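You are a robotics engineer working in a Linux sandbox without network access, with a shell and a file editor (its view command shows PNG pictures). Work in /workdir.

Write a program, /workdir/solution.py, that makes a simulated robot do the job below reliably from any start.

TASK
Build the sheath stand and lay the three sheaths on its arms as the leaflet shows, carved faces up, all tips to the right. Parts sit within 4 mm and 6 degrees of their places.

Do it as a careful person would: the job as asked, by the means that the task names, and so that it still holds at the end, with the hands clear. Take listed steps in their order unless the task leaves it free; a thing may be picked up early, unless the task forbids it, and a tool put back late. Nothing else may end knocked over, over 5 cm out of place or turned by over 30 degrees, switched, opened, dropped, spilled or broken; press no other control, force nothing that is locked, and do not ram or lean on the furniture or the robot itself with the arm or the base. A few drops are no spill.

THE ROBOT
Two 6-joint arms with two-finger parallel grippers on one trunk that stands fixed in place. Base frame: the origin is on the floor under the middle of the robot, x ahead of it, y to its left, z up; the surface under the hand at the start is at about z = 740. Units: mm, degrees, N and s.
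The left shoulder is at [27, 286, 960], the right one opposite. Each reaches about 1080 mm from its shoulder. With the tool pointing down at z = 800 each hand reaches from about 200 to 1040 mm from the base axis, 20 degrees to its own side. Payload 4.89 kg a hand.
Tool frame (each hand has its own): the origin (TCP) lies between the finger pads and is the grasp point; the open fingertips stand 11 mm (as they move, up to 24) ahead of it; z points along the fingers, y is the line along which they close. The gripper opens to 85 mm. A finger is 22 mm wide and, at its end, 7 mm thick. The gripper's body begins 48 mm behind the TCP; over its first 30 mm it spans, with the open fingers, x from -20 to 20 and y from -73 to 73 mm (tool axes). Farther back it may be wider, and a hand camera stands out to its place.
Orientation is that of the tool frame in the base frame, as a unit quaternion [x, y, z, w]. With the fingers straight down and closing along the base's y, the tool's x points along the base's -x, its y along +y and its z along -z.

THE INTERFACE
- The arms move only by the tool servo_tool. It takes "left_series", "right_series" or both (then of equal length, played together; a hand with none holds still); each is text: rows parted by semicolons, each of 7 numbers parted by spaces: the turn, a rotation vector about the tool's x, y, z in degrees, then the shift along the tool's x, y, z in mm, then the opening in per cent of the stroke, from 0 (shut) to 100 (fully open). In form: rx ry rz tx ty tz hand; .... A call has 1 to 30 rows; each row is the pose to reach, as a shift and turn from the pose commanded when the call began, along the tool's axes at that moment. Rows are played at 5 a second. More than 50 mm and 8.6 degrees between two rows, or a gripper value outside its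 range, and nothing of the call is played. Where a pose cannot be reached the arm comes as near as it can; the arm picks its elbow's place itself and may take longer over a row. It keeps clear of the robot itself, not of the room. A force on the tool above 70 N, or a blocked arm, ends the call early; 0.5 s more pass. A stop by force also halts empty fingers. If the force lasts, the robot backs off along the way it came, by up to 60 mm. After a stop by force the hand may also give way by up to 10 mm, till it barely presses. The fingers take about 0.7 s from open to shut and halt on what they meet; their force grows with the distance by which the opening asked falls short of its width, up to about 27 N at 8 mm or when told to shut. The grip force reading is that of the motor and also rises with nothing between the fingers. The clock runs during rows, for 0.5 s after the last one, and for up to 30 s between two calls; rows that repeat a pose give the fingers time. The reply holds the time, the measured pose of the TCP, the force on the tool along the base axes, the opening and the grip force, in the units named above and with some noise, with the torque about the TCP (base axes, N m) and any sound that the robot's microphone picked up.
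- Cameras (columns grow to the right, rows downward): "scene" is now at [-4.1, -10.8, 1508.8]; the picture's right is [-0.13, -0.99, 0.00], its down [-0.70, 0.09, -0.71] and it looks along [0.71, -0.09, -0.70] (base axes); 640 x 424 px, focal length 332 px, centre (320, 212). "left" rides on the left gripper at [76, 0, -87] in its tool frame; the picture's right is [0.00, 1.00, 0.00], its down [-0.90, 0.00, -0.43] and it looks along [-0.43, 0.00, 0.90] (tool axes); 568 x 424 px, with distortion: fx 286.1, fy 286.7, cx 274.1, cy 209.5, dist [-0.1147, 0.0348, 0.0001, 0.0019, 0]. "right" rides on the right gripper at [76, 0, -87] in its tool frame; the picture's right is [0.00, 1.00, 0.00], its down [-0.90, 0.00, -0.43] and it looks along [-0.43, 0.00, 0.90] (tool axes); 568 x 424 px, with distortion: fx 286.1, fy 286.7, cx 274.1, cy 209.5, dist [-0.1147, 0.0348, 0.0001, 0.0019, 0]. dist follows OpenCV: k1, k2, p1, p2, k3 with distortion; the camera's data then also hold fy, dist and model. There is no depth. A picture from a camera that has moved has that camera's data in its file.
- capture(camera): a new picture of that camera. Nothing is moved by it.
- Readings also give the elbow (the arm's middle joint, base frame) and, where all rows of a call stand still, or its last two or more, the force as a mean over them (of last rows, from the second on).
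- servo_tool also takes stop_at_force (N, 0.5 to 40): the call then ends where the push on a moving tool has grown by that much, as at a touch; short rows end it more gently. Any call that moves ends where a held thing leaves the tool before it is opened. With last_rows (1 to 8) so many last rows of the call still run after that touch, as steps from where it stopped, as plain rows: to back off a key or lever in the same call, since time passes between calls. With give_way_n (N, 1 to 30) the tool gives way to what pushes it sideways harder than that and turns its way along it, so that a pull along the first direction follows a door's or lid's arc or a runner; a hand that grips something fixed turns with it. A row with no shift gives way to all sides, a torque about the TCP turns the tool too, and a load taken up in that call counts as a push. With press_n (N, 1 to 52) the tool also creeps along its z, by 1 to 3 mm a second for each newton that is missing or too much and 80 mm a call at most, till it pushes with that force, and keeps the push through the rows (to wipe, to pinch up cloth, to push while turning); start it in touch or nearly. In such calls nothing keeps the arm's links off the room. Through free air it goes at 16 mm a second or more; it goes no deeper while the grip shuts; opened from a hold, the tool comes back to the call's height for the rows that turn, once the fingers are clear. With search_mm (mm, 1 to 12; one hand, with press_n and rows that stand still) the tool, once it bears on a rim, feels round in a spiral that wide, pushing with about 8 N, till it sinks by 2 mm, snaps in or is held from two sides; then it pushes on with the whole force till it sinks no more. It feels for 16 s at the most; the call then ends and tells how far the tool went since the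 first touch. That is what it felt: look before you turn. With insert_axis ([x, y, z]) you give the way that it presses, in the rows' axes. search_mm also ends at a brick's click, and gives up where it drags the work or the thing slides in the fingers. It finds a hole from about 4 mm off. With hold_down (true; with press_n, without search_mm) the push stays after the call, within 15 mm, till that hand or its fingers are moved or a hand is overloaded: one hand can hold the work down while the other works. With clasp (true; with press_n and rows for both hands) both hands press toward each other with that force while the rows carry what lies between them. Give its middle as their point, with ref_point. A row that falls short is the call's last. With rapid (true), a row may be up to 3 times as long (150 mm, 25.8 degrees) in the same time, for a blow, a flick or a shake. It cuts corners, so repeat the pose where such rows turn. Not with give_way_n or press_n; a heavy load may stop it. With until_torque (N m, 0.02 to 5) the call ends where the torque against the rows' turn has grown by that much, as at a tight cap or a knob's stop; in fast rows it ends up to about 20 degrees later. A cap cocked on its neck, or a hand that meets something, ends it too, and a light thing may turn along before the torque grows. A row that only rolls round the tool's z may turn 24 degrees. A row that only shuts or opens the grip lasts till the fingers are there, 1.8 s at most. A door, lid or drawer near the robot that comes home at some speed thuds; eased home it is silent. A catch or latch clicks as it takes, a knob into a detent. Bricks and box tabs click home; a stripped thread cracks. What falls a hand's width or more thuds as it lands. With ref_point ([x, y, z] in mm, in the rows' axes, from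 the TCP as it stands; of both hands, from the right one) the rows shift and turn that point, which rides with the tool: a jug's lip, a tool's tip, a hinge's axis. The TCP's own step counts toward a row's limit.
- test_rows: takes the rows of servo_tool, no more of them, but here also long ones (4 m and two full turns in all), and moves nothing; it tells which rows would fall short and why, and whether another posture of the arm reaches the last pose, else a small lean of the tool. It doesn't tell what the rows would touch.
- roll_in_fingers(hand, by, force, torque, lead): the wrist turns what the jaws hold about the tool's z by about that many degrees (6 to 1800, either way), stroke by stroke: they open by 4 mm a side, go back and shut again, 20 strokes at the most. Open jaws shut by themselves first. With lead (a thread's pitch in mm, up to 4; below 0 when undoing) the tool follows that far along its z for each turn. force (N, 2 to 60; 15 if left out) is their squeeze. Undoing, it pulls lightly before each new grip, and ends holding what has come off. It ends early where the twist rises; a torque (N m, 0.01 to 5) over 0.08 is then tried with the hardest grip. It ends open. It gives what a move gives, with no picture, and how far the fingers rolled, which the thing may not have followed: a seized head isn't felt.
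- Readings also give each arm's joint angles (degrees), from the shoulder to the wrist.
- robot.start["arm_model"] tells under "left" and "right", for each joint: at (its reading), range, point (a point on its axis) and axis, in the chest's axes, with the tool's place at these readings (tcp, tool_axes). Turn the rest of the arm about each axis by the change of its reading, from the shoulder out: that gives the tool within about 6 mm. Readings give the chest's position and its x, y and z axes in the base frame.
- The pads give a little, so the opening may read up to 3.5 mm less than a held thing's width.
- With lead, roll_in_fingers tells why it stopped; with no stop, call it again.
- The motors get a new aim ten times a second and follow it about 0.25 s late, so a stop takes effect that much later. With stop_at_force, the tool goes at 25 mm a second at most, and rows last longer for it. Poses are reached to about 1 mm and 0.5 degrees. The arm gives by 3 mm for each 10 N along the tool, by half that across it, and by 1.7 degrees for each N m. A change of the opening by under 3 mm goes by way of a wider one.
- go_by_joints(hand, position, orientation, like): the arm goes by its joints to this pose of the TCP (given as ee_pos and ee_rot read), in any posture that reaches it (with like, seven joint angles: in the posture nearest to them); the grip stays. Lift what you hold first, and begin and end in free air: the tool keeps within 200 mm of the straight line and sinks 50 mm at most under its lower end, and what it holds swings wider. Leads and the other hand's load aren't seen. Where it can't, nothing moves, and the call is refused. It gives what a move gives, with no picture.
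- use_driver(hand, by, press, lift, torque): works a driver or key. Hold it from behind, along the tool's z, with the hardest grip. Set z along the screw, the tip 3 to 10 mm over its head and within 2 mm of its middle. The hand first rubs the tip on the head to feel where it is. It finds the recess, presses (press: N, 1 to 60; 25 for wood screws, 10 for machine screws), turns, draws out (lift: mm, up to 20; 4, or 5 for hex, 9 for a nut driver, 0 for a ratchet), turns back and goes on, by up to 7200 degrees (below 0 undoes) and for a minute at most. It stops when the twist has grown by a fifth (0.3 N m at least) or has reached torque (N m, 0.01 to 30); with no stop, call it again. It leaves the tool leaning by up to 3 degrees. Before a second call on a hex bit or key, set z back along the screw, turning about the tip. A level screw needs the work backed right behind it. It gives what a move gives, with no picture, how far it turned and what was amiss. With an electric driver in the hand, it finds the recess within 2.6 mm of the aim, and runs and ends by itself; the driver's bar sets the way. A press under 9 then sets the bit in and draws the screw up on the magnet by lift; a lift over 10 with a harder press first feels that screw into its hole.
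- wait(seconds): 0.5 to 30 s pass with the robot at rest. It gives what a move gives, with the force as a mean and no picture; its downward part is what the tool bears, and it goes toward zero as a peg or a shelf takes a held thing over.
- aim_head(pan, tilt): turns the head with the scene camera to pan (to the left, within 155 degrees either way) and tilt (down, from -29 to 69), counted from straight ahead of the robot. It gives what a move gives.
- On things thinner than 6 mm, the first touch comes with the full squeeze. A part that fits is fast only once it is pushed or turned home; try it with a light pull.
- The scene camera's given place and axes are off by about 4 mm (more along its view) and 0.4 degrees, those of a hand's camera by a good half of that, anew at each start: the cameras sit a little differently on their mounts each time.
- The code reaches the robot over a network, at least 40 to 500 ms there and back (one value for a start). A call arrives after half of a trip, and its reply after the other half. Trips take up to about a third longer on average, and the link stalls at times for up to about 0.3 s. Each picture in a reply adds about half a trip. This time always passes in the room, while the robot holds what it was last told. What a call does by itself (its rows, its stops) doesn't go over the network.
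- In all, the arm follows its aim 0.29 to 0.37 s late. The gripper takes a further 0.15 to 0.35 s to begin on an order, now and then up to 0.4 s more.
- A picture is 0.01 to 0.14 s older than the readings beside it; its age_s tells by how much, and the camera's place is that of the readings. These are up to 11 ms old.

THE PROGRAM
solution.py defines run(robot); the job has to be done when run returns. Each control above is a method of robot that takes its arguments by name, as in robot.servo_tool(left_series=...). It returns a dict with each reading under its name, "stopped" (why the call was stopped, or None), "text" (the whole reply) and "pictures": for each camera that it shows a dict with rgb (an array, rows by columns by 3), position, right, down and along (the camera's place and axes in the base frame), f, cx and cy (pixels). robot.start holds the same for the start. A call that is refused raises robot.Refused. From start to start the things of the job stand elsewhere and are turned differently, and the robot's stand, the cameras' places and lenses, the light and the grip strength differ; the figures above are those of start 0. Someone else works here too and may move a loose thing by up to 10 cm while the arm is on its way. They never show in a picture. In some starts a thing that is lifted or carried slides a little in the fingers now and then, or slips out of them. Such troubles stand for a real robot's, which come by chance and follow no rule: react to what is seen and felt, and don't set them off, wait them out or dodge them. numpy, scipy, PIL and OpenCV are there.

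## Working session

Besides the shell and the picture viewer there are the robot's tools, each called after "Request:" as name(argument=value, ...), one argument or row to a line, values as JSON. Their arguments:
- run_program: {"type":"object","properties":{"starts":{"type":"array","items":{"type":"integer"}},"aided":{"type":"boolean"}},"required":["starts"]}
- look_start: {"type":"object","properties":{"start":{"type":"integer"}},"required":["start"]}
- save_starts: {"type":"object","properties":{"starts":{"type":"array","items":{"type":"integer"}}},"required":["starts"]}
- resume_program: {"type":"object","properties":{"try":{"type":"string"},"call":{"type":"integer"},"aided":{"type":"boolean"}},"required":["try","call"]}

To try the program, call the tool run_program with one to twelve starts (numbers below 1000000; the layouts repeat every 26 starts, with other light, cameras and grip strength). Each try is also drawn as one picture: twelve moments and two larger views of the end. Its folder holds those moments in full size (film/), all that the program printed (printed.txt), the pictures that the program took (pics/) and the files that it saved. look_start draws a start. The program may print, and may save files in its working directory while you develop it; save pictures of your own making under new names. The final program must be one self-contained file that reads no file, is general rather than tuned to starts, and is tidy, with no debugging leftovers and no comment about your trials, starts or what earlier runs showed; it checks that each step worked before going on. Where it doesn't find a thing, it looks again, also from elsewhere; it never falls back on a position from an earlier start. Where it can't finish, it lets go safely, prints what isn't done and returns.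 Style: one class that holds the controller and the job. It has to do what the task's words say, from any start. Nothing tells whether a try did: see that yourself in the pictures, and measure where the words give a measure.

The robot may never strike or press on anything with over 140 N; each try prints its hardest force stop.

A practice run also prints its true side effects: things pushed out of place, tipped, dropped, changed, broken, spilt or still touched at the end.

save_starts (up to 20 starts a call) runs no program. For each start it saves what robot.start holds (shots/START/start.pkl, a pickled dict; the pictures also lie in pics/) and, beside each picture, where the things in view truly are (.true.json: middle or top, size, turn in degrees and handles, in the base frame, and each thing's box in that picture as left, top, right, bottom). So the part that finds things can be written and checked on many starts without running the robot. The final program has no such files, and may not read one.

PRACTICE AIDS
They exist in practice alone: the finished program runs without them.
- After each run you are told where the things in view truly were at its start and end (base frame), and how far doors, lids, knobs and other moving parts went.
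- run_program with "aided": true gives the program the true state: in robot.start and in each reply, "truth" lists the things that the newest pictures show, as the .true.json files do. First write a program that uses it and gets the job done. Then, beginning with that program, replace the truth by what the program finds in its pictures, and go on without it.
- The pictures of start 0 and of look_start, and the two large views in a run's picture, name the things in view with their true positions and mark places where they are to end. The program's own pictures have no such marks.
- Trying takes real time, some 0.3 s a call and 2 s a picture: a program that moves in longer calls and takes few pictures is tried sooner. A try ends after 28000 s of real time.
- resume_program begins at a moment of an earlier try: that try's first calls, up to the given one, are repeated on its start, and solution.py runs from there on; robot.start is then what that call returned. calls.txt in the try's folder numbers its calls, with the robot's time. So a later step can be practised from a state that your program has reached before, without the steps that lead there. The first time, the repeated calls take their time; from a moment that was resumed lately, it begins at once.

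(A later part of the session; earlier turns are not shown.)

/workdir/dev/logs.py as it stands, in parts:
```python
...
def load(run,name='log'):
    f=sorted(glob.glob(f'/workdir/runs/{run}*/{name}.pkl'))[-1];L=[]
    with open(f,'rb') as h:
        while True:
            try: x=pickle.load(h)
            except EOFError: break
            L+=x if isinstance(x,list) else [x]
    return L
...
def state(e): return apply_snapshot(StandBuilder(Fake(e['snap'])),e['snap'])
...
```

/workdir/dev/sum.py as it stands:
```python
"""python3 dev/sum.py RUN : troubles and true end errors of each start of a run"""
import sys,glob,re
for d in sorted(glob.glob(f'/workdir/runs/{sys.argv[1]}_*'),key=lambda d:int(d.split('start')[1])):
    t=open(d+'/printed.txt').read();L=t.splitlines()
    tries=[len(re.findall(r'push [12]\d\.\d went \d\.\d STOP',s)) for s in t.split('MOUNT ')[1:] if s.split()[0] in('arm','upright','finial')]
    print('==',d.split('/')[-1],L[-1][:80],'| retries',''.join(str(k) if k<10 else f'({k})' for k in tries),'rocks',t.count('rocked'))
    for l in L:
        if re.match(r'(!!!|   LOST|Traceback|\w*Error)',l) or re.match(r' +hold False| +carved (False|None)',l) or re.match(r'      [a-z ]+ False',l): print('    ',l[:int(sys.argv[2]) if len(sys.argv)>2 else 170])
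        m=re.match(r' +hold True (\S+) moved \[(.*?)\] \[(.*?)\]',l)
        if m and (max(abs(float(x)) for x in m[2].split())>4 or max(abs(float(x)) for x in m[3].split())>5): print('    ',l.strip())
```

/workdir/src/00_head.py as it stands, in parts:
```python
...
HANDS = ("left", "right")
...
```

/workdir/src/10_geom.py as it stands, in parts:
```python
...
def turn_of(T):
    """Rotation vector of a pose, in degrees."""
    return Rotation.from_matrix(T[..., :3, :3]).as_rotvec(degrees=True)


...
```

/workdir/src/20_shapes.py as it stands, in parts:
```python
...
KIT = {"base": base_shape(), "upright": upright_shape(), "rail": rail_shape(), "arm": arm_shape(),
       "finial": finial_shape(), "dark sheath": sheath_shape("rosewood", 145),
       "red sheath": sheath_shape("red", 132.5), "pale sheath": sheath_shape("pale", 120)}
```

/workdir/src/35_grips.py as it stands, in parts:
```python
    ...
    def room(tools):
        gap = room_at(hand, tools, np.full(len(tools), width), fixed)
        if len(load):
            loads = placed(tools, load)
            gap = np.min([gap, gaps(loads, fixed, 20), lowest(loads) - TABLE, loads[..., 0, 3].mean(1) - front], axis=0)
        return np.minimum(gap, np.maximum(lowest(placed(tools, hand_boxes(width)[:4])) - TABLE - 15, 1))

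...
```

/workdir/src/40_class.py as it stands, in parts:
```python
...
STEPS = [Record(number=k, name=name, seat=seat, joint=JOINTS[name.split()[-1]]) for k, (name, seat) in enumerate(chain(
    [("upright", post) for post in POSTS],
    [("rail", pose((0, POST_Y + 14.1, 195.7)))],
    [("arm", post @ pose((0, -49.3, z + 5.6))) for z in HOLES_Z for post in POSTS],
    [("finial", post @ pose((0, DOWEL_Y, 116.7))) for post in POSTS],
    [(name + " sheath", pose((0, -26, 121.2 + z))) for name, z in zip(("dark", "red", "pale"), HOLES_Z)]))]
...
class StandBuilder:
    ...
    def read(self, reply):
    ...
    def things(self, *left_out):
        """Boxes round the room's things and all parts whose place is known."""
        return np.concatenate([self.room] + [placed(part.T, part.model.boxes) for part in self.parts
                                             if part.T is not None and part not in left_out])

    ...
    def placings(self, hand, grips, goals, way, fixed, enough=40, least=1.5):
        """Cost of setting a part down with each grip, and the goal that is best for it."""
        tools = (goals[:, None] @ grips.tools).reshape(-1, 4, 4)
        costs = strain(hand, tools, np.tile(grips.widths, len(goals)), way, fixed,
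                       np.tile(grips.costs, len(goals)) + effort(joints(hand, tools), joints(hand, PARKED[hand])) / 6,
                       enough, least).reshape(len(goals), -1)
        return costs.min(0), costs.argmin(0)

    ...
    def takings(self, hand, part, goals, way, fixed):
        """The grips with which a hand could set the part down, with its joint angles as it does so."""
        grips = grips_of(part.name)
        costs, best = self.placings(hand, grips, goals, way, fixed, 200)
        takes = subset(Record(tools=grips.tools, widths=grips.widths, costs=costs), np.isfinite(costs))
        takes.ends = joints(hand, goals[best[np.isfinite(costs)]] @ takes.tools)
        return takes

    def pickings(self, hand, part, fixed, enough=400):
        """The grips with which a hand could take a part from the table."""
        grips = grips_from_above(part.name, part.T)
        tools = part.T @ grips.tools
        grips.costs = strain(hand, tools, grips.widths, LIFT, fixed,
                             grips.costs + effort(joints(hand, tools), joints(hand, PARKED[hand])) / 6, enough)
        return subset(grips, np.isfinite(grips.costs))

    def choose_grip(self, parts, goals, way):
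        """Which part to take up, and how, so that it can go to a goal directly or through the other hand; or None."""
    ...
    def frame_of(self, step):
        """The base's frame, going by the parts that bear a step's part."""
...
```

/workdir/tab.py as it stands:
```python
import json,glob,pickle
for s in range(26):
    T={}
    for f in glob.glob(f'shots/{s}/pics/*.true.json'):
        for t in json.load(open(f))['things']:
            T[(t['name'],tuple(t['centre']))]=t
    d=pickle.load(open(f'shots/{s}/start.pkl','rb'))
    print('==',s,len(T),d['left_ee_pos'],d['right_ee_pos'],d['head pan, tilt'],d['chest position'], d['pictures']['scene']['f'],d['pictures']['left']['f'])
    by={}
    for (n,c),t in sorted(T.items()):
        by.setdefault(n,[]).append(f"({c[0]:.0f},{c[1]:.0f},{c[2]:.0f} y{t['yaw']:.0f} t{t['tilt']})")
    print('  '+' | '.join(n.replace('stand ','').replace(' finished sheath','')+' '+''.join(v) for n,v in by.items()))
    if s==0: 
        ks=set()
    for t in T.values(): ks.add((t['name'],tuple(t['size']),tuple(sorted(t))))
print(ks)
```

```bash
cd /workdir && python3 dev/sum.py 017 150 | cut -c1-170 | awk '{k=$0; gsub(/[0-9]+/,"",k); if(k!=p) print; p=k}' | head -150
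```

```text
== 017_start27 The stand is built. | retries 00000000000 rocks 1
     hold True 0.43 moved [ 0.6   1.07 -1.49] [-6.93  4.01 -0.  ]
     !!! [302s c118 v38 cpu139] the upright is not seen where it should be ['advance', 'mount', 'mount', 'align', 'align'] 0.77/1.0 0.53/0.3 0.79/0.7 0.60/
          hold False 0.34 moved [0. 0. 0.] [ 0.  0. -0.]
           arm False [ 3.88  0.69 -0.26] [ 1.53 -0.6  -2.66]
           arm False [ 4.02  0.74 -0.17] [ 1.88 -0.28 -2.7 ]
== 017_start31 Not done: upright, upright, rail, arm, arm, arm, arm, arm, arm, finial, finial,  | retries 0010001000010100000100000000000000001000010001000100000000000000
     hold True 0.52 moved [ 3.36 -0.05 -4.31] [-0.25  1.44  0.02]
        LOST upright [691s c375 v89 cpu147] 0.86/0.9 0.88/0.6 0.89/0.8
     !!! [691s c375 v89 cpu147] the upright slipped out of the left hand ['advance', 'mount', 'mount', 'put_aside', 'set_down', 'set_down', 'fetch', 'pick'
     !!! [1608s c895 v206 cpu280] no way to move the upright ['advance', 'mount', 'mount', 'put_aside', 'set_down', 'set_down'] 0.87/0.9 0.88/0.5 0.89/0.8
== 017_start33 The stand is built. | retries 0010101000 rocks 1
     hold True 0.55 moved [-0.02 -5.52  1.76] [ 8.12 -0.    0.  ]
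           arm False [ 0.14  1.1  -3.2 ] [-0.21 -0.53 -0.4 ]
== 017_start34 The stand is built. | retries 000120000100 rocks 1
     hold True 0.47 moved [-0.06 -5.44 12.03] [-8.86 -0.   -0.04]
        LOST base [132s c47 v15 cpu82] 0.01/0.6 0.85/0.4 0.79/1.0 0.79/0.8
        LOST upright [179s c66 v18 cpu89] 0.88/0.7 0.89/0.6 0.93/0.8 0.80/0.5
     !!! [179s c66 v18 cpu89] the upright slipped out of the left hand ['advance', 'mount', 'mount', 'travel', 'follow', 'servo'] 0.88/0.7 0.89/0.6 0.93/0.
        LOST arm [625s c290 v86 cpu147] 0.64/1.0 0.69/0.6
     !!! [625s c290 v86 cpu147] the arm slipped out of the right hand ['advance', 'mount', 'mount', 'fetch', 'pick', 'glide', 'follow', 'servo'] 0.64/1.0 0
           arm False [4.16 0.42 0.17] [ 1.88 -0.2  -3.54]
== 017_start36 The stand is built. | retries 0100000000 rocks 1
           arm False [-0.26  1.4  -4.32] [-0.34 -1.09 -0.66]
           arm False [-0.37  0.86 -2.86] [ 0.27 -0.29  1.47]
           arm False [-0.81  0.53 -3.3 ] [-2.55  0.1   1.45]
== 017_start37 Not done: finial, dark sheath, red sheath, pale sheath | retries 0010001000 rocks 1
        LOST finial [525s c264 v85 cpu149] 0.69/1.0
     !!! [525s c264 v85 cpu149] the finial slipped out of the left hand ['advance', 'mount', 'mount', 'travel', 'follow', 'servo'] 0.69/1.0
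     !!! [626s c313 v108 cpu185] the finial was not found ['advance', 'look_around'] 0.47/0.6
     !!! [2002s c995 v427 cpu708] the finial was not found ['advance', 'look_around'] 
     !!! [2132s c1057 v456 cpu757] the finial was not found ['advance', 'look_around'] 0.50/0.6
== 017_start38 Not done: upright, upright, rail, arm, arm, arm, arm, arm, arm, finial, finial,  | retries  rocks 0
     !!! [24s c16 v8 cpu61] no way to move the upright ['advance', 'prepare_site', 'put_aside', 'set_down', 'set_down'] 
     !!! [82s c34 v14 cpu72] no way to move the upright ['advance', 'prepare_site', 'put_aside', 'set_down', 'set_down'] 0.86/1.0 0.86/1.0 0.83/1.0 0.77/1.
     !!! [110s c50 v20 cpu80] no way to move the upright ['advance', 'prepare_site', 'put_aside', 'set_down', 'set_down'] 0.87/1.0 0.85/1.0 0.85/1.0 0.77/1
     !!! [232s c114 v44 cpu110] no way to move the upright ['advance', 'prepare_site', 'put_aside', 'set_down', 'set_down'] 0.87/1.0 0.85/1.0 0.84/1.0 0.80
== 017_start42 The stand is built. | retries 0024010000 rocks 3
     hold True 0.46 moved [-0.1   1.72 -4.58] [ 2.79 -0.01 -0.05]
     hold True 0.47 moved [ -0.07  11.47 -13.74] [-25.7   -0.03  -0.07]
     hold True 0.45 moved [ -5.38   9.31 -16.31] [-20.81 -12.01  -0.  ]
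     hold True 0.59 moved [ 0.97 -0.13  0.1 ] [0.04 5.46 0.05]
     hold True 0.61 moved [ -0.07 -11.38   0.61] [-0.83 -0.01 -0.04]
== 017_start46 Not done: arm, finial, finial, dark sheath, red sheath, pale sheath | retries 00000001100000000000000000 rocks 1
        LOST arm [77s c24 v9 cpu61] 0.79/0.4 0.68/0.7 0.83/0.5 0.80/1.0 0.82/1.0
     !!! [77s c24 v9 cpu61] the arm slipped out of the left hand ['advance', 'prepare_site', 'put_aside', 'set_down', 'set_down', 'travel', 'follow', 'serv
     hold True 0.62 moved [-0.24  4.01 -0.43] [ 3.1  -0.02 -0.22]
     hold True 0.44 moved [-10.52 -10.33   0.01] [ 0.   -0.   -5.23]
     !!! [544s c227 v73 cpu150] the fingers met something on their way to the arm ['advance', 'mount', 'mount', 'fetch', 'hand_over', 'close_on', 'close_on
     hold True 0.46 moved [3.48 4.32 0.07] [-0.08 -0.01  1.18]
     !!! [578s c236 v75 cpu165] the fingers met something on their way to the arm ['advance', 'mount', 'mount', 'fetch', 'hand_over', 'close_on', 'close_on
     hold True 0.52 moved [ -0.02 -18.71  -0.  ] [ 0.04 -0.01  2.01]
     !!! [619s c246 v77 cpu184] the fingers met something on their way to the arm ['advance', 'mount', 'mount', 'fetch', 'hand_over', 'close_on', 'close_on
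     hold True 0.44 moved [ 0.7  -3.18  0.07] [-0.01 -0.01 -6.43]
     !!! [665s c255 v79 cpu211] the fingers met something on their way to the arm ['advance', 'mount', 'mount', 'fetch', 'hand_over', 'close_on', 'close_on
     hold True 0.59 moved [-0.1  -3.33  0.09] [0.02 0.   6.21]
     !!! [762s c296 v87 cpu222] the fingers did not close on the arm ['advance', 'mount', 'mount', 'fetch', 'hand_over', 'close_on', 'close_on'] 0.24/0.9 0
     !!! [798s c305 v89 cpu238] the fingers met something on their way to the arm ['advance', 'mount', 'mount', 'fetch', 'hand_over', 'close_on', 'close_on
     hold True 0.49 moved [-0.5   2.37 -0.1 ] [0.05 0.05 7.45]
     !!! [822s c315 v91 cpu241] the fingers met something on their way to the arm ['advance', 'mount', 'mount', 'fetch', 'hand_over', 'close_on', 'close_on
     hold True 0.46 moved [ -6.81 -11.64   0.06] [0.02 0.03 6.41]
     !!! [870s c327 v93 cpu266] the fingers did not close on the arm ['advance', 'mount', 'mount', 'fetch', 'hand_over', 'close_on', 'close_on'] 0.14/0.6 0
     hold True 0.46 moved [ 9.9   8.59 -0.07] [ 0.04  0.   -0.58]
     !!! [911s c337 v95 cpu285] the fingers met something on their way to the arm ['advance', 'mount', 'mount', 'fetch', 'hand_over', 'close_on', 'close_on
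     hold True 0.48 moved [-6.76 -8.83  0.08] [0.02 0.05 8.45]
     !!! [993s c358 v99 cpu325] the fingers did not close on the arm ['advance', 'mount', 'mount', 'fetch', 'hand_over', 'close_on', 'close_on'] 0.15/0.6 0
     !!! [1038s c370 v101 cpu345] the fingers did not close on the arm ['advance', 'mount', 'mount', 'fetch', 'hand_over', 'close_on', 'close_on'] 0.27/1.0
     hold True 0.49 moved [-2.09 -1.3   0.03] [-0.02  0.03  5.1 ]
     !!! [1151s c408 v107 cpu383] the fingers did not close on the arm ['advance', 'mount', 'mount', 'fetch', 'hand_over', 'close_on', 'close_on'] 0.28/1.0
== 017_start47 The stand is built. | retries 0001000000 rocks 1
        LOST arm [393s c156 v47 cpu98] 0.29/0.7 0.52/1.0 0.79/1.0 0.72/1.0 0.74/1.0 0.42/0.5
           arm False [-0.48  0.27 -2.99] [-0.28  0.36 -0.84]
== 017_start51 The stand is built. | retries 0012000100 rocks 1
```

```bash
cd /workdir && head -70 runs/017_start31/printed.txt | cut -c1-220; ls runs/017_start31
```

```text
survey [26s c16 v8 cpu58] missing [] mounts [-1.12  1.01  2.01 -0.1  -0.   -0.02] [-0.04 -2.13  4.46  0.16  0.28 -0.08] leaflet [1094.32   39.57  875.88]
MOUNT upright [-75.  28. 107.] [26s c16 v8 cpu60]
SET DOWN upright [26s c16 v8 cpu61]
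  close left upright [59s c18 v9 cpu62] grip [11.6  0.   0. ] [-1.  0. -0.] [ 0. -1.  0.] 0.87/0.9 0.79/0.6 0.86/0.9
        truth-mine [-0.6  -0.59 -0.  ] tilt 90
     width 54.2 want 54 F [1.1, 0.5, -0.6]
     hold True 0.63 moved [ 1.   -0.17 -0.07] [-0.27  0.76 -0.01]
     push 11.0 went 8.4  F [1.1, 0.5, 4.1]
   down at [836.36 429.56 750.  ] [-127.2    -0.18 -127.2 ] 0.85/0.9 0.90/0.6 0.87/0.5
        truth-mine [-0.36 -0.56 -0.  ] tilt 90
MOUNT upright [-75.  28. 107.] [79s c30 v11 cpu63]
SET DOWN upright [79s c30 v11 cpu63]
  close left upright [83s c32 v12 cpu64] grip [11.6  0.   0. ] [-1.  0. -0.] [ 0. -1.  0.] 0.87/0.9 0.92/0.6 0.86/0.5
        truth-mine [-0.02 -0.51 -0.  ] tilt 90
     width 53.9 want 54 F [-0.1, -0.1, 0.9]
     hold True 0.67 moved [ 0.39 -0.24 -0.09] [-0.19 -0.03 -0.02]
     push 11.0 went 9.5  F [-0.5, -0.1, 1.2]
   down at [836.43 430.98 750.  ] [-127.23   -0.12 -127.23] 0.87/0.9 0.92/0.6 0.86/0.5
        truth-mine [-0.43 -0.98 -0.  ] tilt 90
MOUNT upright [-75.  28. 107.] [101s c43 v14 cpu65]
SET DOWN upright [101s c43 v14 cpu66]
  close left upright [104s c45 v15 cpu67] grip [11.6  0.   0. ] [-1.  0. -0.] [ 0. -1.  0.] 0.86/0.9 0.90/0.5 0.87/0.5
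        truth-mine [-0.64 -0.76 -0.  ] tilt 90
     width 54.0 want 54 F [1.0, 0.0, -0.3]
     hold True 0.57 moved [ 1.02 -0.2  -0.08] [-0.35  0.41 -0.02]
     push 11.0 went 8.8 STOP F [-0.8, 0.7, 0.0]
   down at [786.71 406.65 750.  ] [-127.25   -0.05 -127.26] 0.87/0.9 0.84/0.6 0.88/0.8
        truth-mine [-0.71 -0.65 -0.  ] tilt 90
MOUNT upright [-75.  28. 107.] [124s c56 v17 cpu69]
SET DOWN upright [124s c56 v17 cpu70]
  close left upright [128s c58 v18 cpu70] grip [11.6  0.   0. ] [-1.  0. -0.] [ 0. -1.  0.] 0.86/0.9 0.86/0.6 0.88/0.8
        truth-mine [-0.75 -0.57 -0.01] tilt 90
     width 54.1 want 54 F [-0.1, 0.1, -0.1]
     hold True 0.75 moved [ 0.32 -0.27 -0.09] [-0.21 -0.29 -0.02]
     push 11.0 went 9.9  F [2.0, -0.1, 2.6]
   down at [786.18 405.6  750.  ] [-127.27   -0.02 -127.27] 0.87/0.9 0.87/0.6 0.87/0.8
        truth-mine [-0.18 -0.6  -0.  ] tilt 90
MOUNT upright [-75.  28. 107.] [148s c71 v20 cpu71]
SET DOWN upright [148s c71 v20 cpu72]
  close left upright [152s c73 v21 cpu73] grip [11.6  0.   0. ] [-1.  0. -0.] [ 0. -1.  0.] 0.88/0.9 0.86/0.6 0.87/0.8
        truth-mine [-0.01 -0.51 -0.  ] tilt 90
     width 54.1 want 54 F [0.3, 0.0, 0.5]
     hold True 0.66 moved [ 0.46 -0.26  0.49] [-0.3   0.01 -0.02]
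     push 11.0 went 10.2  F [-0.2, -0.3, 2.0]
   down at [785.8  406.87 750.  ] [127.27  -0.01 127.27] 0.87/0.9 0.87/0.6 0.86/0.8
        truth-mine [ 0.2  -0.87 -0.  ] tilt 90
MOUNT upright [-75.  28. 107.] [171s c84 v23 cpu74]
SET DOWN upright [171s c84 v23 cpu75]
  close left upright [175s c86 v24 cpu76] grip [11.6  0.   0. ] [-1.  0. -0.] [ 0. -1.  0.] 0.86/0.9 0.86/0.6 0.88/0.8
        truth-mine [ 0.06 -1.09 -0.  ] tilt 90
     width 54.3 want 54 F [0.2, -0.5, -0.2]
     hold True 0.71 moved [-0.19 -0.24 -0.08] [-0.12 -0.42 -0.02]
     push 11.0 went 11.1  F [-0.8, 0.0, -1.0]
   down at [836.08 430.52 750.  ] [127.22  -0.13 127.22] 0.85/0.9 0.87/0.6 0.86/0.5
        truth-mine [-1.08 -0.52 -0.  ] tilt 90
MOUNT upright [-75.  28. 107.] [193s c97 v26 cpu77]
SET DOWN upright [193s c97 v26 cpu78]
  close left upright [197s c99 v27 cpu79] grip [11.6  0.   0. ] [-1.  0. -0.] [ 0. -1.  0.] 0.87/0.9 0.86/0.6 0.87/0.5
        truth-mine [-0.83 -0.72 -0.01] tilt 90
     width 53.8 want 54 F [-1.0, -0.3, 4.2]
     hold True 0.64 moved [ 0.32 -0.28 -0.1 ] [-0.31  0.21 -0.02]
     push 11.0 went 8.9 STOP F [0.2, 0.9, -0.3]
   down at [786.72 405.77 750.  ] [-127.27   -0.01 -127.28] 0.87/0.9 0.68/0.6 0.88/0.8
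        truth-mine [-0.72 -0.77 -0.  ] tilt 90
MOUNT upright [-75.  28. 107.] [219s c112 v29 cpu80]
SET DOWN upright [219s c112 v29 cpu81]
  close left upright [222s c114 v30 cpu82] grip [11.6  0.   0. ] [-1.  0. -0.] [ 0. -1.  0.] 0.87/0.9 0.69/0.6 0.88/0.8
        truth-mine [-0.97 -0.78 -0.  ] tilt 90
     width 53.9 want 54 F [0.8, -0.5, -0.7]
     hold True 0.60 moved [ 1.49 -0.18 -0.08] [-0.35  0.76 -0.01]
calls.txt
film
film.png
log.pkl
marks.pkl
pics
printed.txt
solution.py
```

```bash
cd /workdir && cat dev/snap.py dev/load.py dev/mock.py dev/runmock.py; python3 tab.py
```

```text
def snapshot(b):
    import copy
    d={k:v for k,v in vars(b).items() if k in ('mounts','mount_weights','table_hue','room','zone','site','reserved','ready','reviewed','opening','tool','width','drift','tries')}
    d['parts']=[{k:(([i for i,s in enumerate(STEPS) if s is v] or [None])[0] if k=='step' else v) for k,v in vars(p).items() if k!='model'} for p in b.parts]
    return copy.deepcopy(d)
def apply_snapshot(b,d):
    import copy
    d=copy.deepcopy(d)
    for p,e in zip(b.parts,d.pop('parts')):
        vars(p).update(e);p.step=None if e['step'] is None else STEPS[e['step']]
    vars(b).update(d)
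    return b
import os;os.environ['OPENBLAS_NUM_THREADS']='1'
import glob,pickle,json,sys,time
for f in sorted(glob.glob('/workdir/src/*.py')): exec(compile(open(f).read(),f,'exec'))
np.set_printoptions(precision=2,suppress=True,linewidth=200)
"""Kinematic stand-in for the robot, with perception replaced by the true state."""
def layout(n,rng):
    T={}
    for f in glob.glob(f'/workdir/shots/{n%26}/pics/*.true.json'):
        for t in json.load(open(f))['things']: T[(t['name'],tuple(t['centre']))]=t
    out=[]
    for t in T.values():
        name=t['name'].replace('stand ','').replace('finished ','').replace('brass ','')
        if name not in KIT: continue
        if name=='upright': P=lying(KIT[name],EX*rng.choice([-1,1]),t['centre'],90-t['yaw'])
        else: P=pose(t['centre'],EZ*t['yaw']);P[2,3]=TABLE-KIT[name].corners[:,2].min()
        out.append([name,P])
    base=[P for nm,P in out if nm=='base'][0]
    B=np.concatenate([placed(P,KIT[nm].boxes) for nm,P in out]);C=corners_of(B).reshape(-1,3)
    near=C[np.abs(C[:,1]-base[1,3])<225]
    return out,pose((max(near[:,0].max()+18,1040,C[:,0].min()+440),base[1,3],TABLE))
class MockRobot:
    class Refused(Exception): pass
    def __init__(s,n):
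        d=pickle.load(open(f'/workdir/shots/{n%26}/start.pkl','rb'));s.pic=d['pictures']['left']
        s.T={h:pose(d[h+'_ee_pos'],Rotation.from_quat(d[h+'_ee_rot']).as_matrix()) for h in HANDS};s.w=dict.fromkeys(HANDS,85.);s.t=0;s.calls=0;s.pics=0
        s.start=s.reply();s.ctl=None;s.trace=[]
    def reply(s):
        r=dict(t=round(s.t,1),stopped=None,text='')
        for h in HANDS: r.update({h+'_ee_pos':s.T[h][:3,3].copy(),h+'_ee_rot':Rotation.from_matrix(s.T[h][:3,:3]).as_quat(),h+'_grip_width':s.w[h],h+'_contact_force':[0,0,0],h+'_wrist_torque':[0,0,0]})
        return r
    def wait(s,seconds): s.t+=seconds;return s.reply()
    def servo_tool(s,**kw):
        s.calls+=1
        for h in HANDS:
            if h+'_series' not in kw: continue
            rows=np.array([r.split() for r in kw[h+'_series'].split(';')],float);assert len(rows)<=30
            P=[s.T[h]]+[s.T[h]@pose(r[3:6],r[:3]) for r in rows]
            for a,b in zip(P,P[1:]):
                far,turn=apart(a,b);assert far<=50 and turn<=8.6,(far,turn)
                assert leeway(joints(h,b))>-1,joints(h,b)
            s.T[h]=P[-1];w=rows[-1,6]*.85
            if w==0 and s.w[h]>0 and s.ctl.load_of(h) is None: s.w[h]=s.closing
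            elif w>0: s.w[h]=w
        s.t+=len(rows)*.2+.8
        return s.reply()
def mocked(cls):
    class M(cls):
        def __init__(s,robot,n):
            super().__init__(robot);robot.ctl=s;s.n=n;s.notes=[]
            c=robot.pic;s.lens=Record(rgb=c['rgb'],fx=c['f'],fy=c['fy'],cx=c['cx'],cy=c['cy'],dist=c['dist'])
        def view(s,hand): s.robot.pics+=1;return None
        global carved
        def carved(*a): return None
        def observe(s,views): pass
        def check_hold(s,part,views): return 1
        def align(s,part,step): s.robot.pics+=2
        def inspect(s,steps,views):
            for st in steps: p=s.sitter(st);p.sits=True;p.T=s.base.T@p.seat
        def close_on(s,hand,part,place,grip,width):
            s.notes.append(('>' if part.hand else ' '+part.name[:3]+':')+hand[0]+(f"{inverse(grip)[:3,:3].T[:,2]@[0,0,0]+(grip@[0,0,12,1])[0]:.0f}" if 'sheath' in part.name else ''))
            s.robot.closing=width-1;return super().close_on(hand,part,place,grip,width)
        def set_down(s,part,goals):
            super().set_down(part,goals);s.notes.append(f'(down {part.T[0,3]:.0f},{part.T[1,3]:.0f}'+(f',{turn_of(part.T)[2]:.0f})' if part is s.base else ')'))
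        def slide_base(s,plan):
            super().slide_base(plan);s.notes.append(f'(slid {s.base.T[0,3]:.0f},{s.base.T[1,3]:.0f},{turn_of(s.base.T)[2]:.0f} by {plan.move[2]:.0f} tilt {np.degrees(np.arccos(-plan.grip[2,2])):.0f})')
        def take_vantage(s,*a):
            r=super().take_vantage(*a)
            if not r: s.notes.append('[NOVIEW]')
            return r
        def survey(s):
            s.overview()
            L,leaflet=layout(s.n,np.random.default_rng(s.n))
            for name,P in L: [p for p in s.parts if p.name==name and p.T is None][0].T=P
            s.room = np.array([box((-8, 8), (-218, 218), (0, 305), leaflet @ pose(turn=EY * 27))])
            s.furnish(leaflet)
    return M
exec(open('/workdir/dev/load.py').read());exec(open('/workdir/dev/mock.py').read());exec(open('/workdir/dev/snap.py').read())
import traceback
for n in map(int,sys.argv[1:]):
    r=MockRobot(n);b=mocked(StandBuilder)(r,n);t=time.process_time()
    try:
        while not b.reviewed: b.advance()
        for h in HANDS: b.park(h)
    except RuntimeError as e:
        print('FAIL',e,[f.name for f in traceback.extract_tb(e.__traceback__)][1:]);pickle.dump(snapshot(b),open(f'/tmp/fail{n}.pkl','wb'))
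    print(f'== {n}: sim {r.t:.0f} calls {r.calls} pics {r.pics} cpu {time.process_time()-t:.0f}',''.join(b.notes),flush=True)
== 0 15 [535.4, 166.3, 1080.4] [672.7, -332.4, 1067.4] [-7.5, 44.5] [-0.1, -0.0, 960.0] 332.1 286.1
  brass finial (809,48,755 y-145 t0)(935,63,755 y-99 t0) | dark (869,-586,750 y-124 t0) | pale (780,-400,750 y-180 t0) | red (791,-324,750 y173 t0) | arm (608,-156,751 y-1 t0)(641,38,751 y104 t0)(669,-41,751 y-102 t0)(697,-104,751 y-92 t0)(701,-175,751 y-115 t0)(825,-208,751 y94 t0) | base (908,-77,754 y-174 t0) | rail (878,278,753 y-179 t0) | upright (742,125,750 y98 t90)(759,205,750 y79 t90)
== 1 15 [655.8, 185.8, 1018.4] [551.4, -305.2, 1044.3] [-3.2, 41.4] [0.0, 0.0, 960.0] 290.6 286.1
  brass finial (961,274,755 y60 t0)(1093,303,755 y-48 t0) | dark (949,-505,750 y-170 t0) | pale (861,-406,750 y176 t0) | red (845,-325,750 y-174 t0) | arm (707,-64,751 y6 t0)(749,-257,751 y-99 t0)(789,-130,751 y-151 t0)(789,17,751 y145 t0)(794,-205,751 y-77 t0)(795,-56,751 y-96 t0) | base (988,-81,754 y-71 t0) | rail (859,356,753 y-59 t0) | upright (824,121,750 y103 t90)(845,205,750 y82 t90)
== 2 15 [533.4, 172.9, 1061.0] [662.2, -282.5, 1019.5] [5.9, 43.4] [0.1, -0.0, 960.0] 324.3 286.1
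  brass finial (940,220,755 y13 t0)(1004,246,755 y167 t0) | dark (951,-389,750 y-3 t0) | pale (855,-316,750 y180 t0) | red (761,-226,750 y-176 t0) | arm (646,144,751 y-73 t0)(712,9,751 y-69 t0)(720,-156,751 y63 t0)(745,-85,751 y-79 t0)(759,74,751 y-105 t0)(760,131,751 y-100 t0) | base (896,-27,754 y-93 t0) | rail (720,494,753 y-37 t0) | upright (739,219,750 y97 t90)(755,344,750 y100 t90)
== 3 15 [520.9, 207.3, 989.9] [624.3, -244.2, 1021.2] [-0.7, 42.2] [0.0, 0.0, 960.0] 245.5 286.1
  brass finial (819,50,755 y14 t0)(949,280,755 y29 t0) | dark (816,-432,750 y-78 t0) | pale (795,-242,750 y180 t0) | red (862,-166,750 y178 t0) | arm (646,112,751 y173 t0)(676,9,751 y-157 t0)(756,102,751 y-87 t0)(758,-71,751 y80 t0)(788,176,751 y30 t0)(860,-98,751 y-98 t0) | base (948,76,754 y-99 t0) | rail (801,508,753 y164 t0) | upright (764,363,750 y80 t90)(798,278,750 y97 t90)
== 4 15 [612.9, 112.4, 1003.1] [663.7, -425.6, 986.1] [-4.3, 43.3] [0.1, -0.1, 960.0] 289.4 286.1
  brass finial (1012,-93,755 y66 t0)(1032,182,755 y-61 t0) | dark (943,-572,750 y-150 t0) | pale (930,-410,750 y178 t0) | red (813,-335,750 y179 t0) | arm (702,-90,751 y101 t0)(706,-30,751 y-109 t0)(712,35,751 y120 t0)(741,-177,751 y-66 t0)(764,-245,751 y-120 t0)(795,-91,751 y5 t0) | base (905,-100,754 y-90 t0) | rail (757,320,753 y-178 t0) | upright (793,119,750 y92 t90)(810,209,750 y81 t90)
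== 5 15 [558.3, 394.1, 1027.1] [599.7, -235.8, 1064.5] [4.2, 44.2] [-0.1, 0.1, 959.9] 326.8 286.1
  brass finial (999,359,755 y-11 t0)(1004,466,755 y78 t0) | dark (786,-345,750 y-155 t0) | pale (733,-206,750 y-171 t0) | red (740,-111,750 y177 t0) | arm (649,38,751 y-89 t0)(657,220,751 y-87 t0)(668,128,751 y-91 t0)(689,74,751 y-86 t0)(704,-27,751 y-124 t0)(707,155,751 y-89 t0) | base (865,119,754 y-104 t0) | rail (733,504,753 y31 t0) | upright (734,391,750 y81 t90)(806,311,750 y94 t90)
== 6 15 [579.8, 256.4, 995.6] [698.9, -261.8, 1016.5] [7.1, 41.2] [0.0, -0.2, 959.7] 248.0 286.1
  brass finial (652,256,755 y63 t0)(1107,405,755 y-154 t0) | dark (863,-357,750 y-174 t0) | pale (831,-237,750 y-161 t0) | red (861,-97,750 y9 t0) | arm (693,59,751 y-83 t0)(709,92,751 y-88 t0)(714,159,751 y-90 t0)(802,18,751 y-114 t0)(830,121,751 y-123 t0)(843,226,751 y-80 t0) | base (1006,106,754 y84 t0) | rail (833,576,753 y-14 t0) | upright (829,301,750 y95 t90)(871,427,750 y81 t90)
== 7 15 [519.3, 211.5, 1081.3] [526.2, -193.5, 1034.8] [0.5, 43.7] [0.1, 0.1, 960.0] 329.4 286.1
  brass finial (874,314,755 y10 t0)(1009,402,755 y-162 t0) | dark (762,-322,750 y-24 t0) | pale (810,-202,750 y-180 t0) | red (874,-124,750 y-179 t0) | arm (661,183,751 y-92 t0)(663,-60,751 y144 t0)(664,109,751 y-131 t0)(693,31,751 y-93 t0)(740,246,751 y-93 t0)(775,177,751 y3 t0) | base (893,19,754 y171 t0) | rail (778,572,753 y-137 t0) | upright (711,330,750 y97 t90)(790,411,750 y84 t90)
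== 8 15 [656.1, 359.5, 1011.2] [679.1, -223.7, 1005.7] [1.0, 43.6] [-0.2, 0.0, 960.0] 268.8 286.1
  brass finial (979,254,755 y-101 t0)(1048,325,755 y-82 t0) | dark (865,-430,750 y-120 t0) | pale (875,-213,750 y168 t0) | red (762,-113,750 y-1 t0) | arm (651,109,751 y-83 t0)(653,21,751 y-79 t0)(665,189,751 y-86 t0)(681,-49,751 y-116 t0)(701,78,751 y-92 t0)(787,-45,751 y-103 t0) | base (897,120,754 y-2 t0) | rail (709,491,753 y-11 t0) | upright (741,389,750 y84 t90)(748,268,750 y102 t90)
== 9 15 [614.5, 277.2, 992.4] [526.3, -192.5, 1091.0] [-2.3, 43.4] [-0.0, 0.0, 960.0] 242.8 286.1
  brass finial (895,184,755 y-163 t0)(911,255,755 y163 t0) | dark (897,-415,750 y10 t0) | pale (829,-299,750 y-171 t0) | red (822,-211,750 y3 t0) | arm (660,-130,751 y-85 t0)(662,-66,751 y-80 t0)(689,137,751 y-83 t0)(693,78,751 y-112 t0)(707,24,751 y-104 t0)(732,-24,751 y-101 t0) | base (919,-8,754 y119 t0) | rail (773,410,753 y-154 t0) | upright (738,213,750 y109 t90)(745,305,750 y82 t90)
== 10 15 [575.5, 374.8, 1054.8] [602.4, -209.2, 994.6] [3.6, 36.3] [0.0, -0.2, 960.0] 322.1 286.1
  brass finial (630,537,755 y-168 t0)(842,536,755 y120 t0) | dark (812,-390,750 y-152 t0) | pale (745,-237,750 y-5 t0) | red (754,-124,750 y-170 t0) | arm (648,171,751 y-77 t0)(665,75,751 y80 t0)(670,121,751 y-94 t0)(692,-27,751 y-108 t0)(695,33,751 y-85 t0)(708,225,751 y-108 t0) | base (911,94,754 y55 t0) | rail (845,271,753 y179 t0) | upright (743,415,750 y85 t90)(762,328,750 y99 t90)
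== 11 15 [526.7, 277.1, 1052.9] [649.7, -221.5, 985.7] [-0.5, 43.4] [-0.1, -0.1, 959.8] 287.0 286.1
  brass finial (677,397,755 y-88 t0)(976,270,755 y76 t0) | dark (833,-405,750 y-162 t0) | pale (746,-275,750 y-175 t0) | red (800,-183,750 y-177 t0) | arm (640,-162,751 y-6 t0)(656,11,751 y-89 t0)(664,-22,751 y-86 t0)(666,73,751 y-88 t0)(675,-93,751 y-173 t0)(690,135,751 y-42 t0) | base (891,20,754 y-41 t0) | rail (870,492,753 y-113 t0) | upright (745,218,750 y99 t90)(763,296,750 y81 t90)
== 12 15 [628.6, 331.8, 1041.9] [594.1, -196.1, 998.1] [-2.1, 44.6] [0.1, -0.0, 960.0] 260.2 286.1
  brass finial (742,482,755 y-113 t0)(960,367,755 y27 t0) | dark (884,-458,750 y-35 t0) | pale (763,-273,750 y-180 t0) | red (895,-201,750 y179 t0) | arm (624,128,751 y-80 t0)(631,7,751 y164 t0)(727,-52,751 y-107 t0)(735,-169,751 y174 t0)(752,136,751 y-85 t0)(769,8,751 y-121 t0) | base (930,26,754 y104 t0) | rail (745,402,753 y5 t0) | upright (721,219,750 y93 t90)(745,322,750 y92 t90)
== 13 15 [608.3, 288.9, 1017.8] [602.2, -205.6, 1019.3] [4.7, 44.4] [0.1, 0.1, 959.9] 284.9 286.1
  brass finial (662,119,755 y-76 t0)(931,182,755 y61 t0) | dark (885,-395,750 y172 t0) | pale (874,-302,750 y-5 t0) | red (807,-212,750 y-176 t0) | arm (613,-82,751 y-167 t0)(656,24,751 y-102 t0)(678,73,751 y-79 t0)(704,-25,751 y101 t0)(708,-96,751 y-84 t0)(732,135,751 y119 t0) | base (896,-19,754 y-104 t0) | rail (731,480,753 y-23 t0) | upright (770,214,750 y93 t90)(836,335,750 y97 t90)
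== 14 15 [593.0, 284.4, 1065.5] [602.6, -329.8, 1087.7] [0.9, 43.9] [-0.1, -0.1, 960.1] 293.3 286.1
  brass finial (918,399,755 y94 t0)(985,318,755 y149 t0) | dark (814,-444,750 y-167 t0) | pale (871,-319,750 y7 t0) | red (781,-215,750 y-176 t0) | arm (656,44,751 y-143 t0)(666,118,751 y-88 t0)(679,-26,751 y-89 t0)(719,-79,751 y-50 t0)(749,52,751 y79 t0)(830,-154,751 y-78 t0) | base (886,7,754 y-93 t0) | rail (704,465,753 y-27 t0) | upright (753,336,750 y92 t90)(779,228,750 y96 t90)
== 15 15 [514.7, 222.2, 1032.6] [521.4, -205.7, 1034.2] [6.5, 45.5] [0.0, -0.1, 960.0] 304.8 286.1
  brass finial (940,276,755 y-24 t0)(951,223,755 y111 t0) | dark (739,-377,750 y-174 t0) | pale (780,-300,750 y-180 t0) | red (792,-239,750 y-180 t0) | arm (660,16,751 y-88 t0)(660,59,751 y-87 t0)(691,116,751 y-117 t0)(727,-14,751 y-89 t0)(740,-54,751 y-98 t0)(777,-156,751 y2 t0) | base (876,0,754 y-91 t0) | rail (758,519,753 y26 t0) | upright (714,335,750 y74 t90)(785,217,750 y106 t90)
== 16 15 [676.6, 299.6, 1034.9] [539.3, -153.2, 997.6] [-4.1, 41.0] [-0.1, 0.1, 960.1] 300.5 286.1
  brass finial (778,-70,755 y-26 t0)(982,345,755 y65 t0) | dark (818,-347,750 y-5 t0) | pale (719,-255,750 y174 t0) | red (773,-180,750 y-179 t0) | arm (636,160,751 y44 t0)(647,-113,751 y-117 t0)(663,31,751 y-93 t0)(709,-96,751 y-2 t0)(730,79,751 y-76 t0)(819,94,751 y165 t0) | base (940,48,754 y83 t0) | rail (879,548,753 y-150 t0) | upright (741,280,750 y99 t90)(769,392,750 y90 t90)
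== 17 15 [538.5, 155.5, 1069.2] [678.5, -402.2, 1074.0] [-11.2, 46.9] [-0.0, -0.1, 959.9] 277.3 286.1
  brass finial (664,372,755 y-162 t0)(837,348,755 y128 t0) | dark (801,-535,750 y-4 t0) | pale (750,-417,750 y-174 t0) | red (774,-324,750 y179 t0) | arm (646,-136,751 y-84 t0)(651,12,751 y79 t0)(661,-198,751 y-90 t0)(668,-250,751 y-90 t0)(680,-83,751 y-83 t0)(685,-39,751 y-87 t0) | base (868,-108,754 y-85 t0) | rail (839,286,753 y-5 t0) | upright (766,192,750 y89 t90)(811,93,750 y89 t90)
== 18 15 [668.0, 368.0, 1057.0] [520.6, -207.8, 1092.2] [4.3, 44.7] [-0.1, 0.0, 960.0] 266.0 286.1
  brass finial (584,60,755 y-152 t0)(766,130,755 y-79 t0) | dark (788,-399,750 y-11 t0) | pale (780,-300,750 y-180 t0) | red (776,-228,750 y-175 t0) | arm (665,105,751 y99 t0)(682,31,751 y-91 t0)(687,62,751 y-91 t0)(718,-52,751 y-104 t0)(739,-7,751 y-90 t0)(776,-133,751 y121 t0) | base (916,39,754 y-83 t0) | rail (791,493,753 y16 t0) | upright (751,232,750 y97 t90)(754,350,750 y80 t90)
== 19 15 [612.3, 122.1, 1053.7] [623.0, -333.2, 991.7] [-4.4, 44.0] [0.1, -0.1, 959.9] 272.7 286.1
  brass finial (873,210,755 y175 t0)(989,118,755 y-54 t0) | dark (890,-517,750 y9 t0) | pale (891,-414,750 y175 t0) | red (774,-312,750 y-174 t0) | arm (629,-239,751 y-114 t0)(642,-56,751 y-74 t0)(649,12,751 y-123 t0)(656,-135,751 y-97 t0)(700,-213,751 y169 t0)(756,-99,751 y3 t0) | base (883,-107,754 y-80 t0) | rail (785,367,753 y12 t0) | upright (719,229,750 y82 t90)(828,93,750 y98 t90)
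== 20 15 [552.8, 364.9, 1015.7] [563.9, -207.7, 1015.9] [5.0, 40.6] [0.0, 0.1, 960.1] 290.5 286.1
  brass finial (975,443,755 y-55 t0)(992,280,755 y172 t0) | dark (887,-271,750 y178 t0) | pale (905,-200,750 y-179 t0) | red (853,-108,750 y-176 t0) | arm (649,44,751 y17 t0)(694,168,751 y-111 t0)(718,240,751 y-120 t0)(732,-29,751 y-87 t0)(797,47,751 y-61 t0)(818,136,751 y-18 t0) | base (951,98,754 y-76 t0) | rail (771,522,753 y3 t0) | upright (764,326,750 y96 t90)(802,446,750 y88 t90)
== 21 15 [674.4, 293.6, 1053.2] [564.1, -247.9, 1005.9] [3.0, 43.6] [0.0, 0.3, 959.8] 298.7 286.1
  brass finial (869,431,755 y-84 t0)(893,369,755 y4 t0) | dark (856,-389,750 y131 t0) | pale (731,-208,750 y172 t0) | red (779,-120,750 y-178 t0) | arm (653,208,751 y-78 t0)(656,6,751 y-111 t0)(670,62,751 y-95 t0)(690,-50,751 y80 t0)(702,160,751 y-98 t0)(723,118,751 y-97 t0) | base (909,68,754 y58 t0) | rail (722,534,753 y138 t0) | upright (727,294,750 y88 t90)(727,393,750 y81 t90)
== 22 15 [618.6, 332.8, 1068.2] [570.3, -240.8, 987.1] [-3.9, 43.9] [0.1, -0.0, 960.2] 244.6 286.1
  brass finial (708,108,755 y-178 t0)(971,155,755 y169 t0) | dark (942,-390,750 y-174 t0) | pale (798,-304,750 y178 t0) | red (863,-220,750 y9 t0) | arm (636,169,751 y-131 t0)(653,-186,751 y131 t0)(656,-73,751 y80 t0)(682,54,751 y-96 t0)(685,-21,751 y-94 t0)(687,19,751 y-87 t0) | base (894,-1,754 y155 t0) | rail (932,417,753 y-128 t0) | upright (730,322,750 y86 t90)(826,201,750 y83 t90)
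== 23 15 [551.6, 267.1, 1086.8] [567.4, -246.8, 997.1] [3.9, 46.3] [0.0, 0.1, 959.9] 281.0 286.1
  brass finial (912,265,755 y128 t0)(961,-69,755 y-8 t0) | dark (787,-452,750 y4 t0) | pale (846,-356,750 y6 t0) | red (867,-227,750 y-168 t0) | arm (644,138,751 y-86 t0)(660,-30,751 y-80 t0)(662,41,751 y-77 t0)(670,-129,751 y-104 t0)(677,95,751 y-89 t0)(680,-75,751 y-98 t0) | base (833,2,754 y-81 t0) | rail (818,465,753 y-35 t0) | upright (722,209,750 y87 t90)(734,333,750 y76 t90)
== 24 15 [584.7, 361.0, 1086.9] [547.5, -120.2, 1057.5] [3.0, 46.4] [-0.0, 0.1, 960.0] 324.4 286.1
  brass finial (880,269,755 y-65 t0)(959,208,755 y58 t0) | dark (741,-390,750 y143 t0) | pale (893,-233,750 y173 t0) | red (746,-121,750 y-177 t0) | arm (654,-27,751 y-88 t0)(657,73,751 y-97 t0)(666,17,751 y-98 t0)(669,242,751 y-42 t0)(676,153,751 y-95 t0)(680,122,751 y-88 t0) | base (842,79,754 y-83 t0) | rail (890,550,753 y7 t0) | upright (717,326,750 y94 t90)(745,405,750 y82 t90)
== 25 15 [537.0, 310.6, 1027.9] [719.2, -341.6, 993.1] [3.1, 44.5] [-0.0, 0.1, 960.2] 246.8 286.1
  brass finial (1001,182,755 y54 t0)(1009,50,755 y105 t0) | dark (871,-435,750 y-77 t0) | pale (797,-212,750 y174 t0) | red (883,-108,750 y-177 t0) | arm (690,-82,751 y88 t0)(697,68,751 y-93 t0)(701,-40,751 y-102 t0)(704,121,751 y-94 t0)(713,172,751 y110 t0)(741,21,751 y-110 t0) | base (891,63,754 y-90 t0) | rail (1056,412,753 y-20 t0) | upright (816,358,750 y85 t90)(837,253,750 y95 t90)
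{('dark finished sheath', (290.0, 44.0, 20.0), ('centre', 'foot_top_z', 'name', 'size', 'tilt', 'yaw')), ('brass finial', (22.0, 22.0, 29.0), ('box', 'centre', 'foot_top_z', 'name', 'size', 'tilt', 'yaw')), ('stand base', (250.0, 140.0, 28.0), ('box', 'centre', 'foot_top_z', 'name', 'size', 'tilt', 'yaw')), ('red finished sheath', (265.0, 44.0, 20.0), ('box', 'centre', 'foot_top_z', 'name', 'size', 'tilt', 'yaw')), ('brass finial', (22.0, 22.0, 29.0), ('centre', 'foot_top_z', 'name', 'size', 'tilt', 'yaw')), ('pale finished sheath', (240.0, 44.0, 20.0), ('box', 'centre', 'foot_top_z', 'name', 'size', 'tilt', 'yaw')), ('red finished sheath', (265.0, 44.0, 20.0), ('centre', 'foot_top_z', 'name', 'size', 'tilt', 'yaw')), ('pale finished sheath', (240.0, 44.0, 20.0), ('centre', 'foot_top_z', 'name', 'size', 'tilt', 'yaw')), ('stand arm', (10.0, 86.0, 23.0), ('box', 'centre', 'foot_top_z', 'name', 'size', 'tilt', 'yaw')), ('stand upright', (20.0, 54.0, 226.0), ('box', 'centre', 'foot_top_z', 'name', 'size', 'tilt', 'yaw')), ('stand rail', (220.0, 12.0, 26.0), ('box', 'centre', 'foot_top_z', 'name', 'size', 'tilt', 'yaw')), ('stand arm', (10.0, 86.0, 23.0), ('centre', 'foot_top_z', 'name', 'size', 'tilt', 'yaw')), ('dark finished sheath', (290.0, 44.0, 20.0), ('box', 'centre', 'foot_top_z', 'name', 'size', 'tilt', 'yaw'))}
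```

```bash
cd /workdir && cat > t.py <<'EOF'
exec(open('/workdir/dev/logs.py').read())
M=load('017_start31','marks');print([(m['call'],m['v']) for m in M[:5]])
b=state(M[2]);print(b.base.T[:3,3],turn_of(b.base.T),b.zone,b.room[:,:,3])
step=STEPS[0];fitting=step.joint;way=fitting.way@b.base.T[:3,:3].T
goals=b.frame_of(step)@step.seat@KIT['upright'].twins
loose=[p for p in b.parts if p.name=='upright']
for p in loose:
    print(p.T[:3,3],turn_of(p.T))
    for h in HANDS:
        g=b.pickings(h,p,b.things(p));c=b.placings(h,g,goals,way,b.things(p))[0] if len(g.costs) else np.array([])
        t=b.takings(h,p,goals,way,b.things(p))
        print(h,'picks',len(g.costs),'direct',np.isfinite(c).sum(),'takes',len(t.costs),t.costs.min() if len(t.costs) else None)
print(goals[0][:3,3])
print(b.choose_grip(loose,goals,way))
EOF
python3 t.py
```

```text
[(0, 0), (16, 8), (16, 8), (30, 11), (43, 14)]
[864.58 119.68 753.99] [   0.     0.  -104.2] ((np.float64(561.04), np.float64(-469.0)), (np.float64(1026.04), np.float64(571.0))) [[1094.32   39.57  875.88]
 [ 500.   -786.5  1000.  ]
 [1000.   1138.    525.  ]]
[734.3  391.33 750.  ] [126.17  -2.43 126.17]
left picks 94 direct 0 takes 9 1.2855226509806659
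right picks 0 direct 0 takes 0 None
[805.55 310.91 750.  ] [ 2.34 89.98 -2.34]
left picks 56 direct 0 takes 9 1.2855226509806659
right picks 0 direct 0 takes 0 None
[910.12 185.51 861.  ]
None
```

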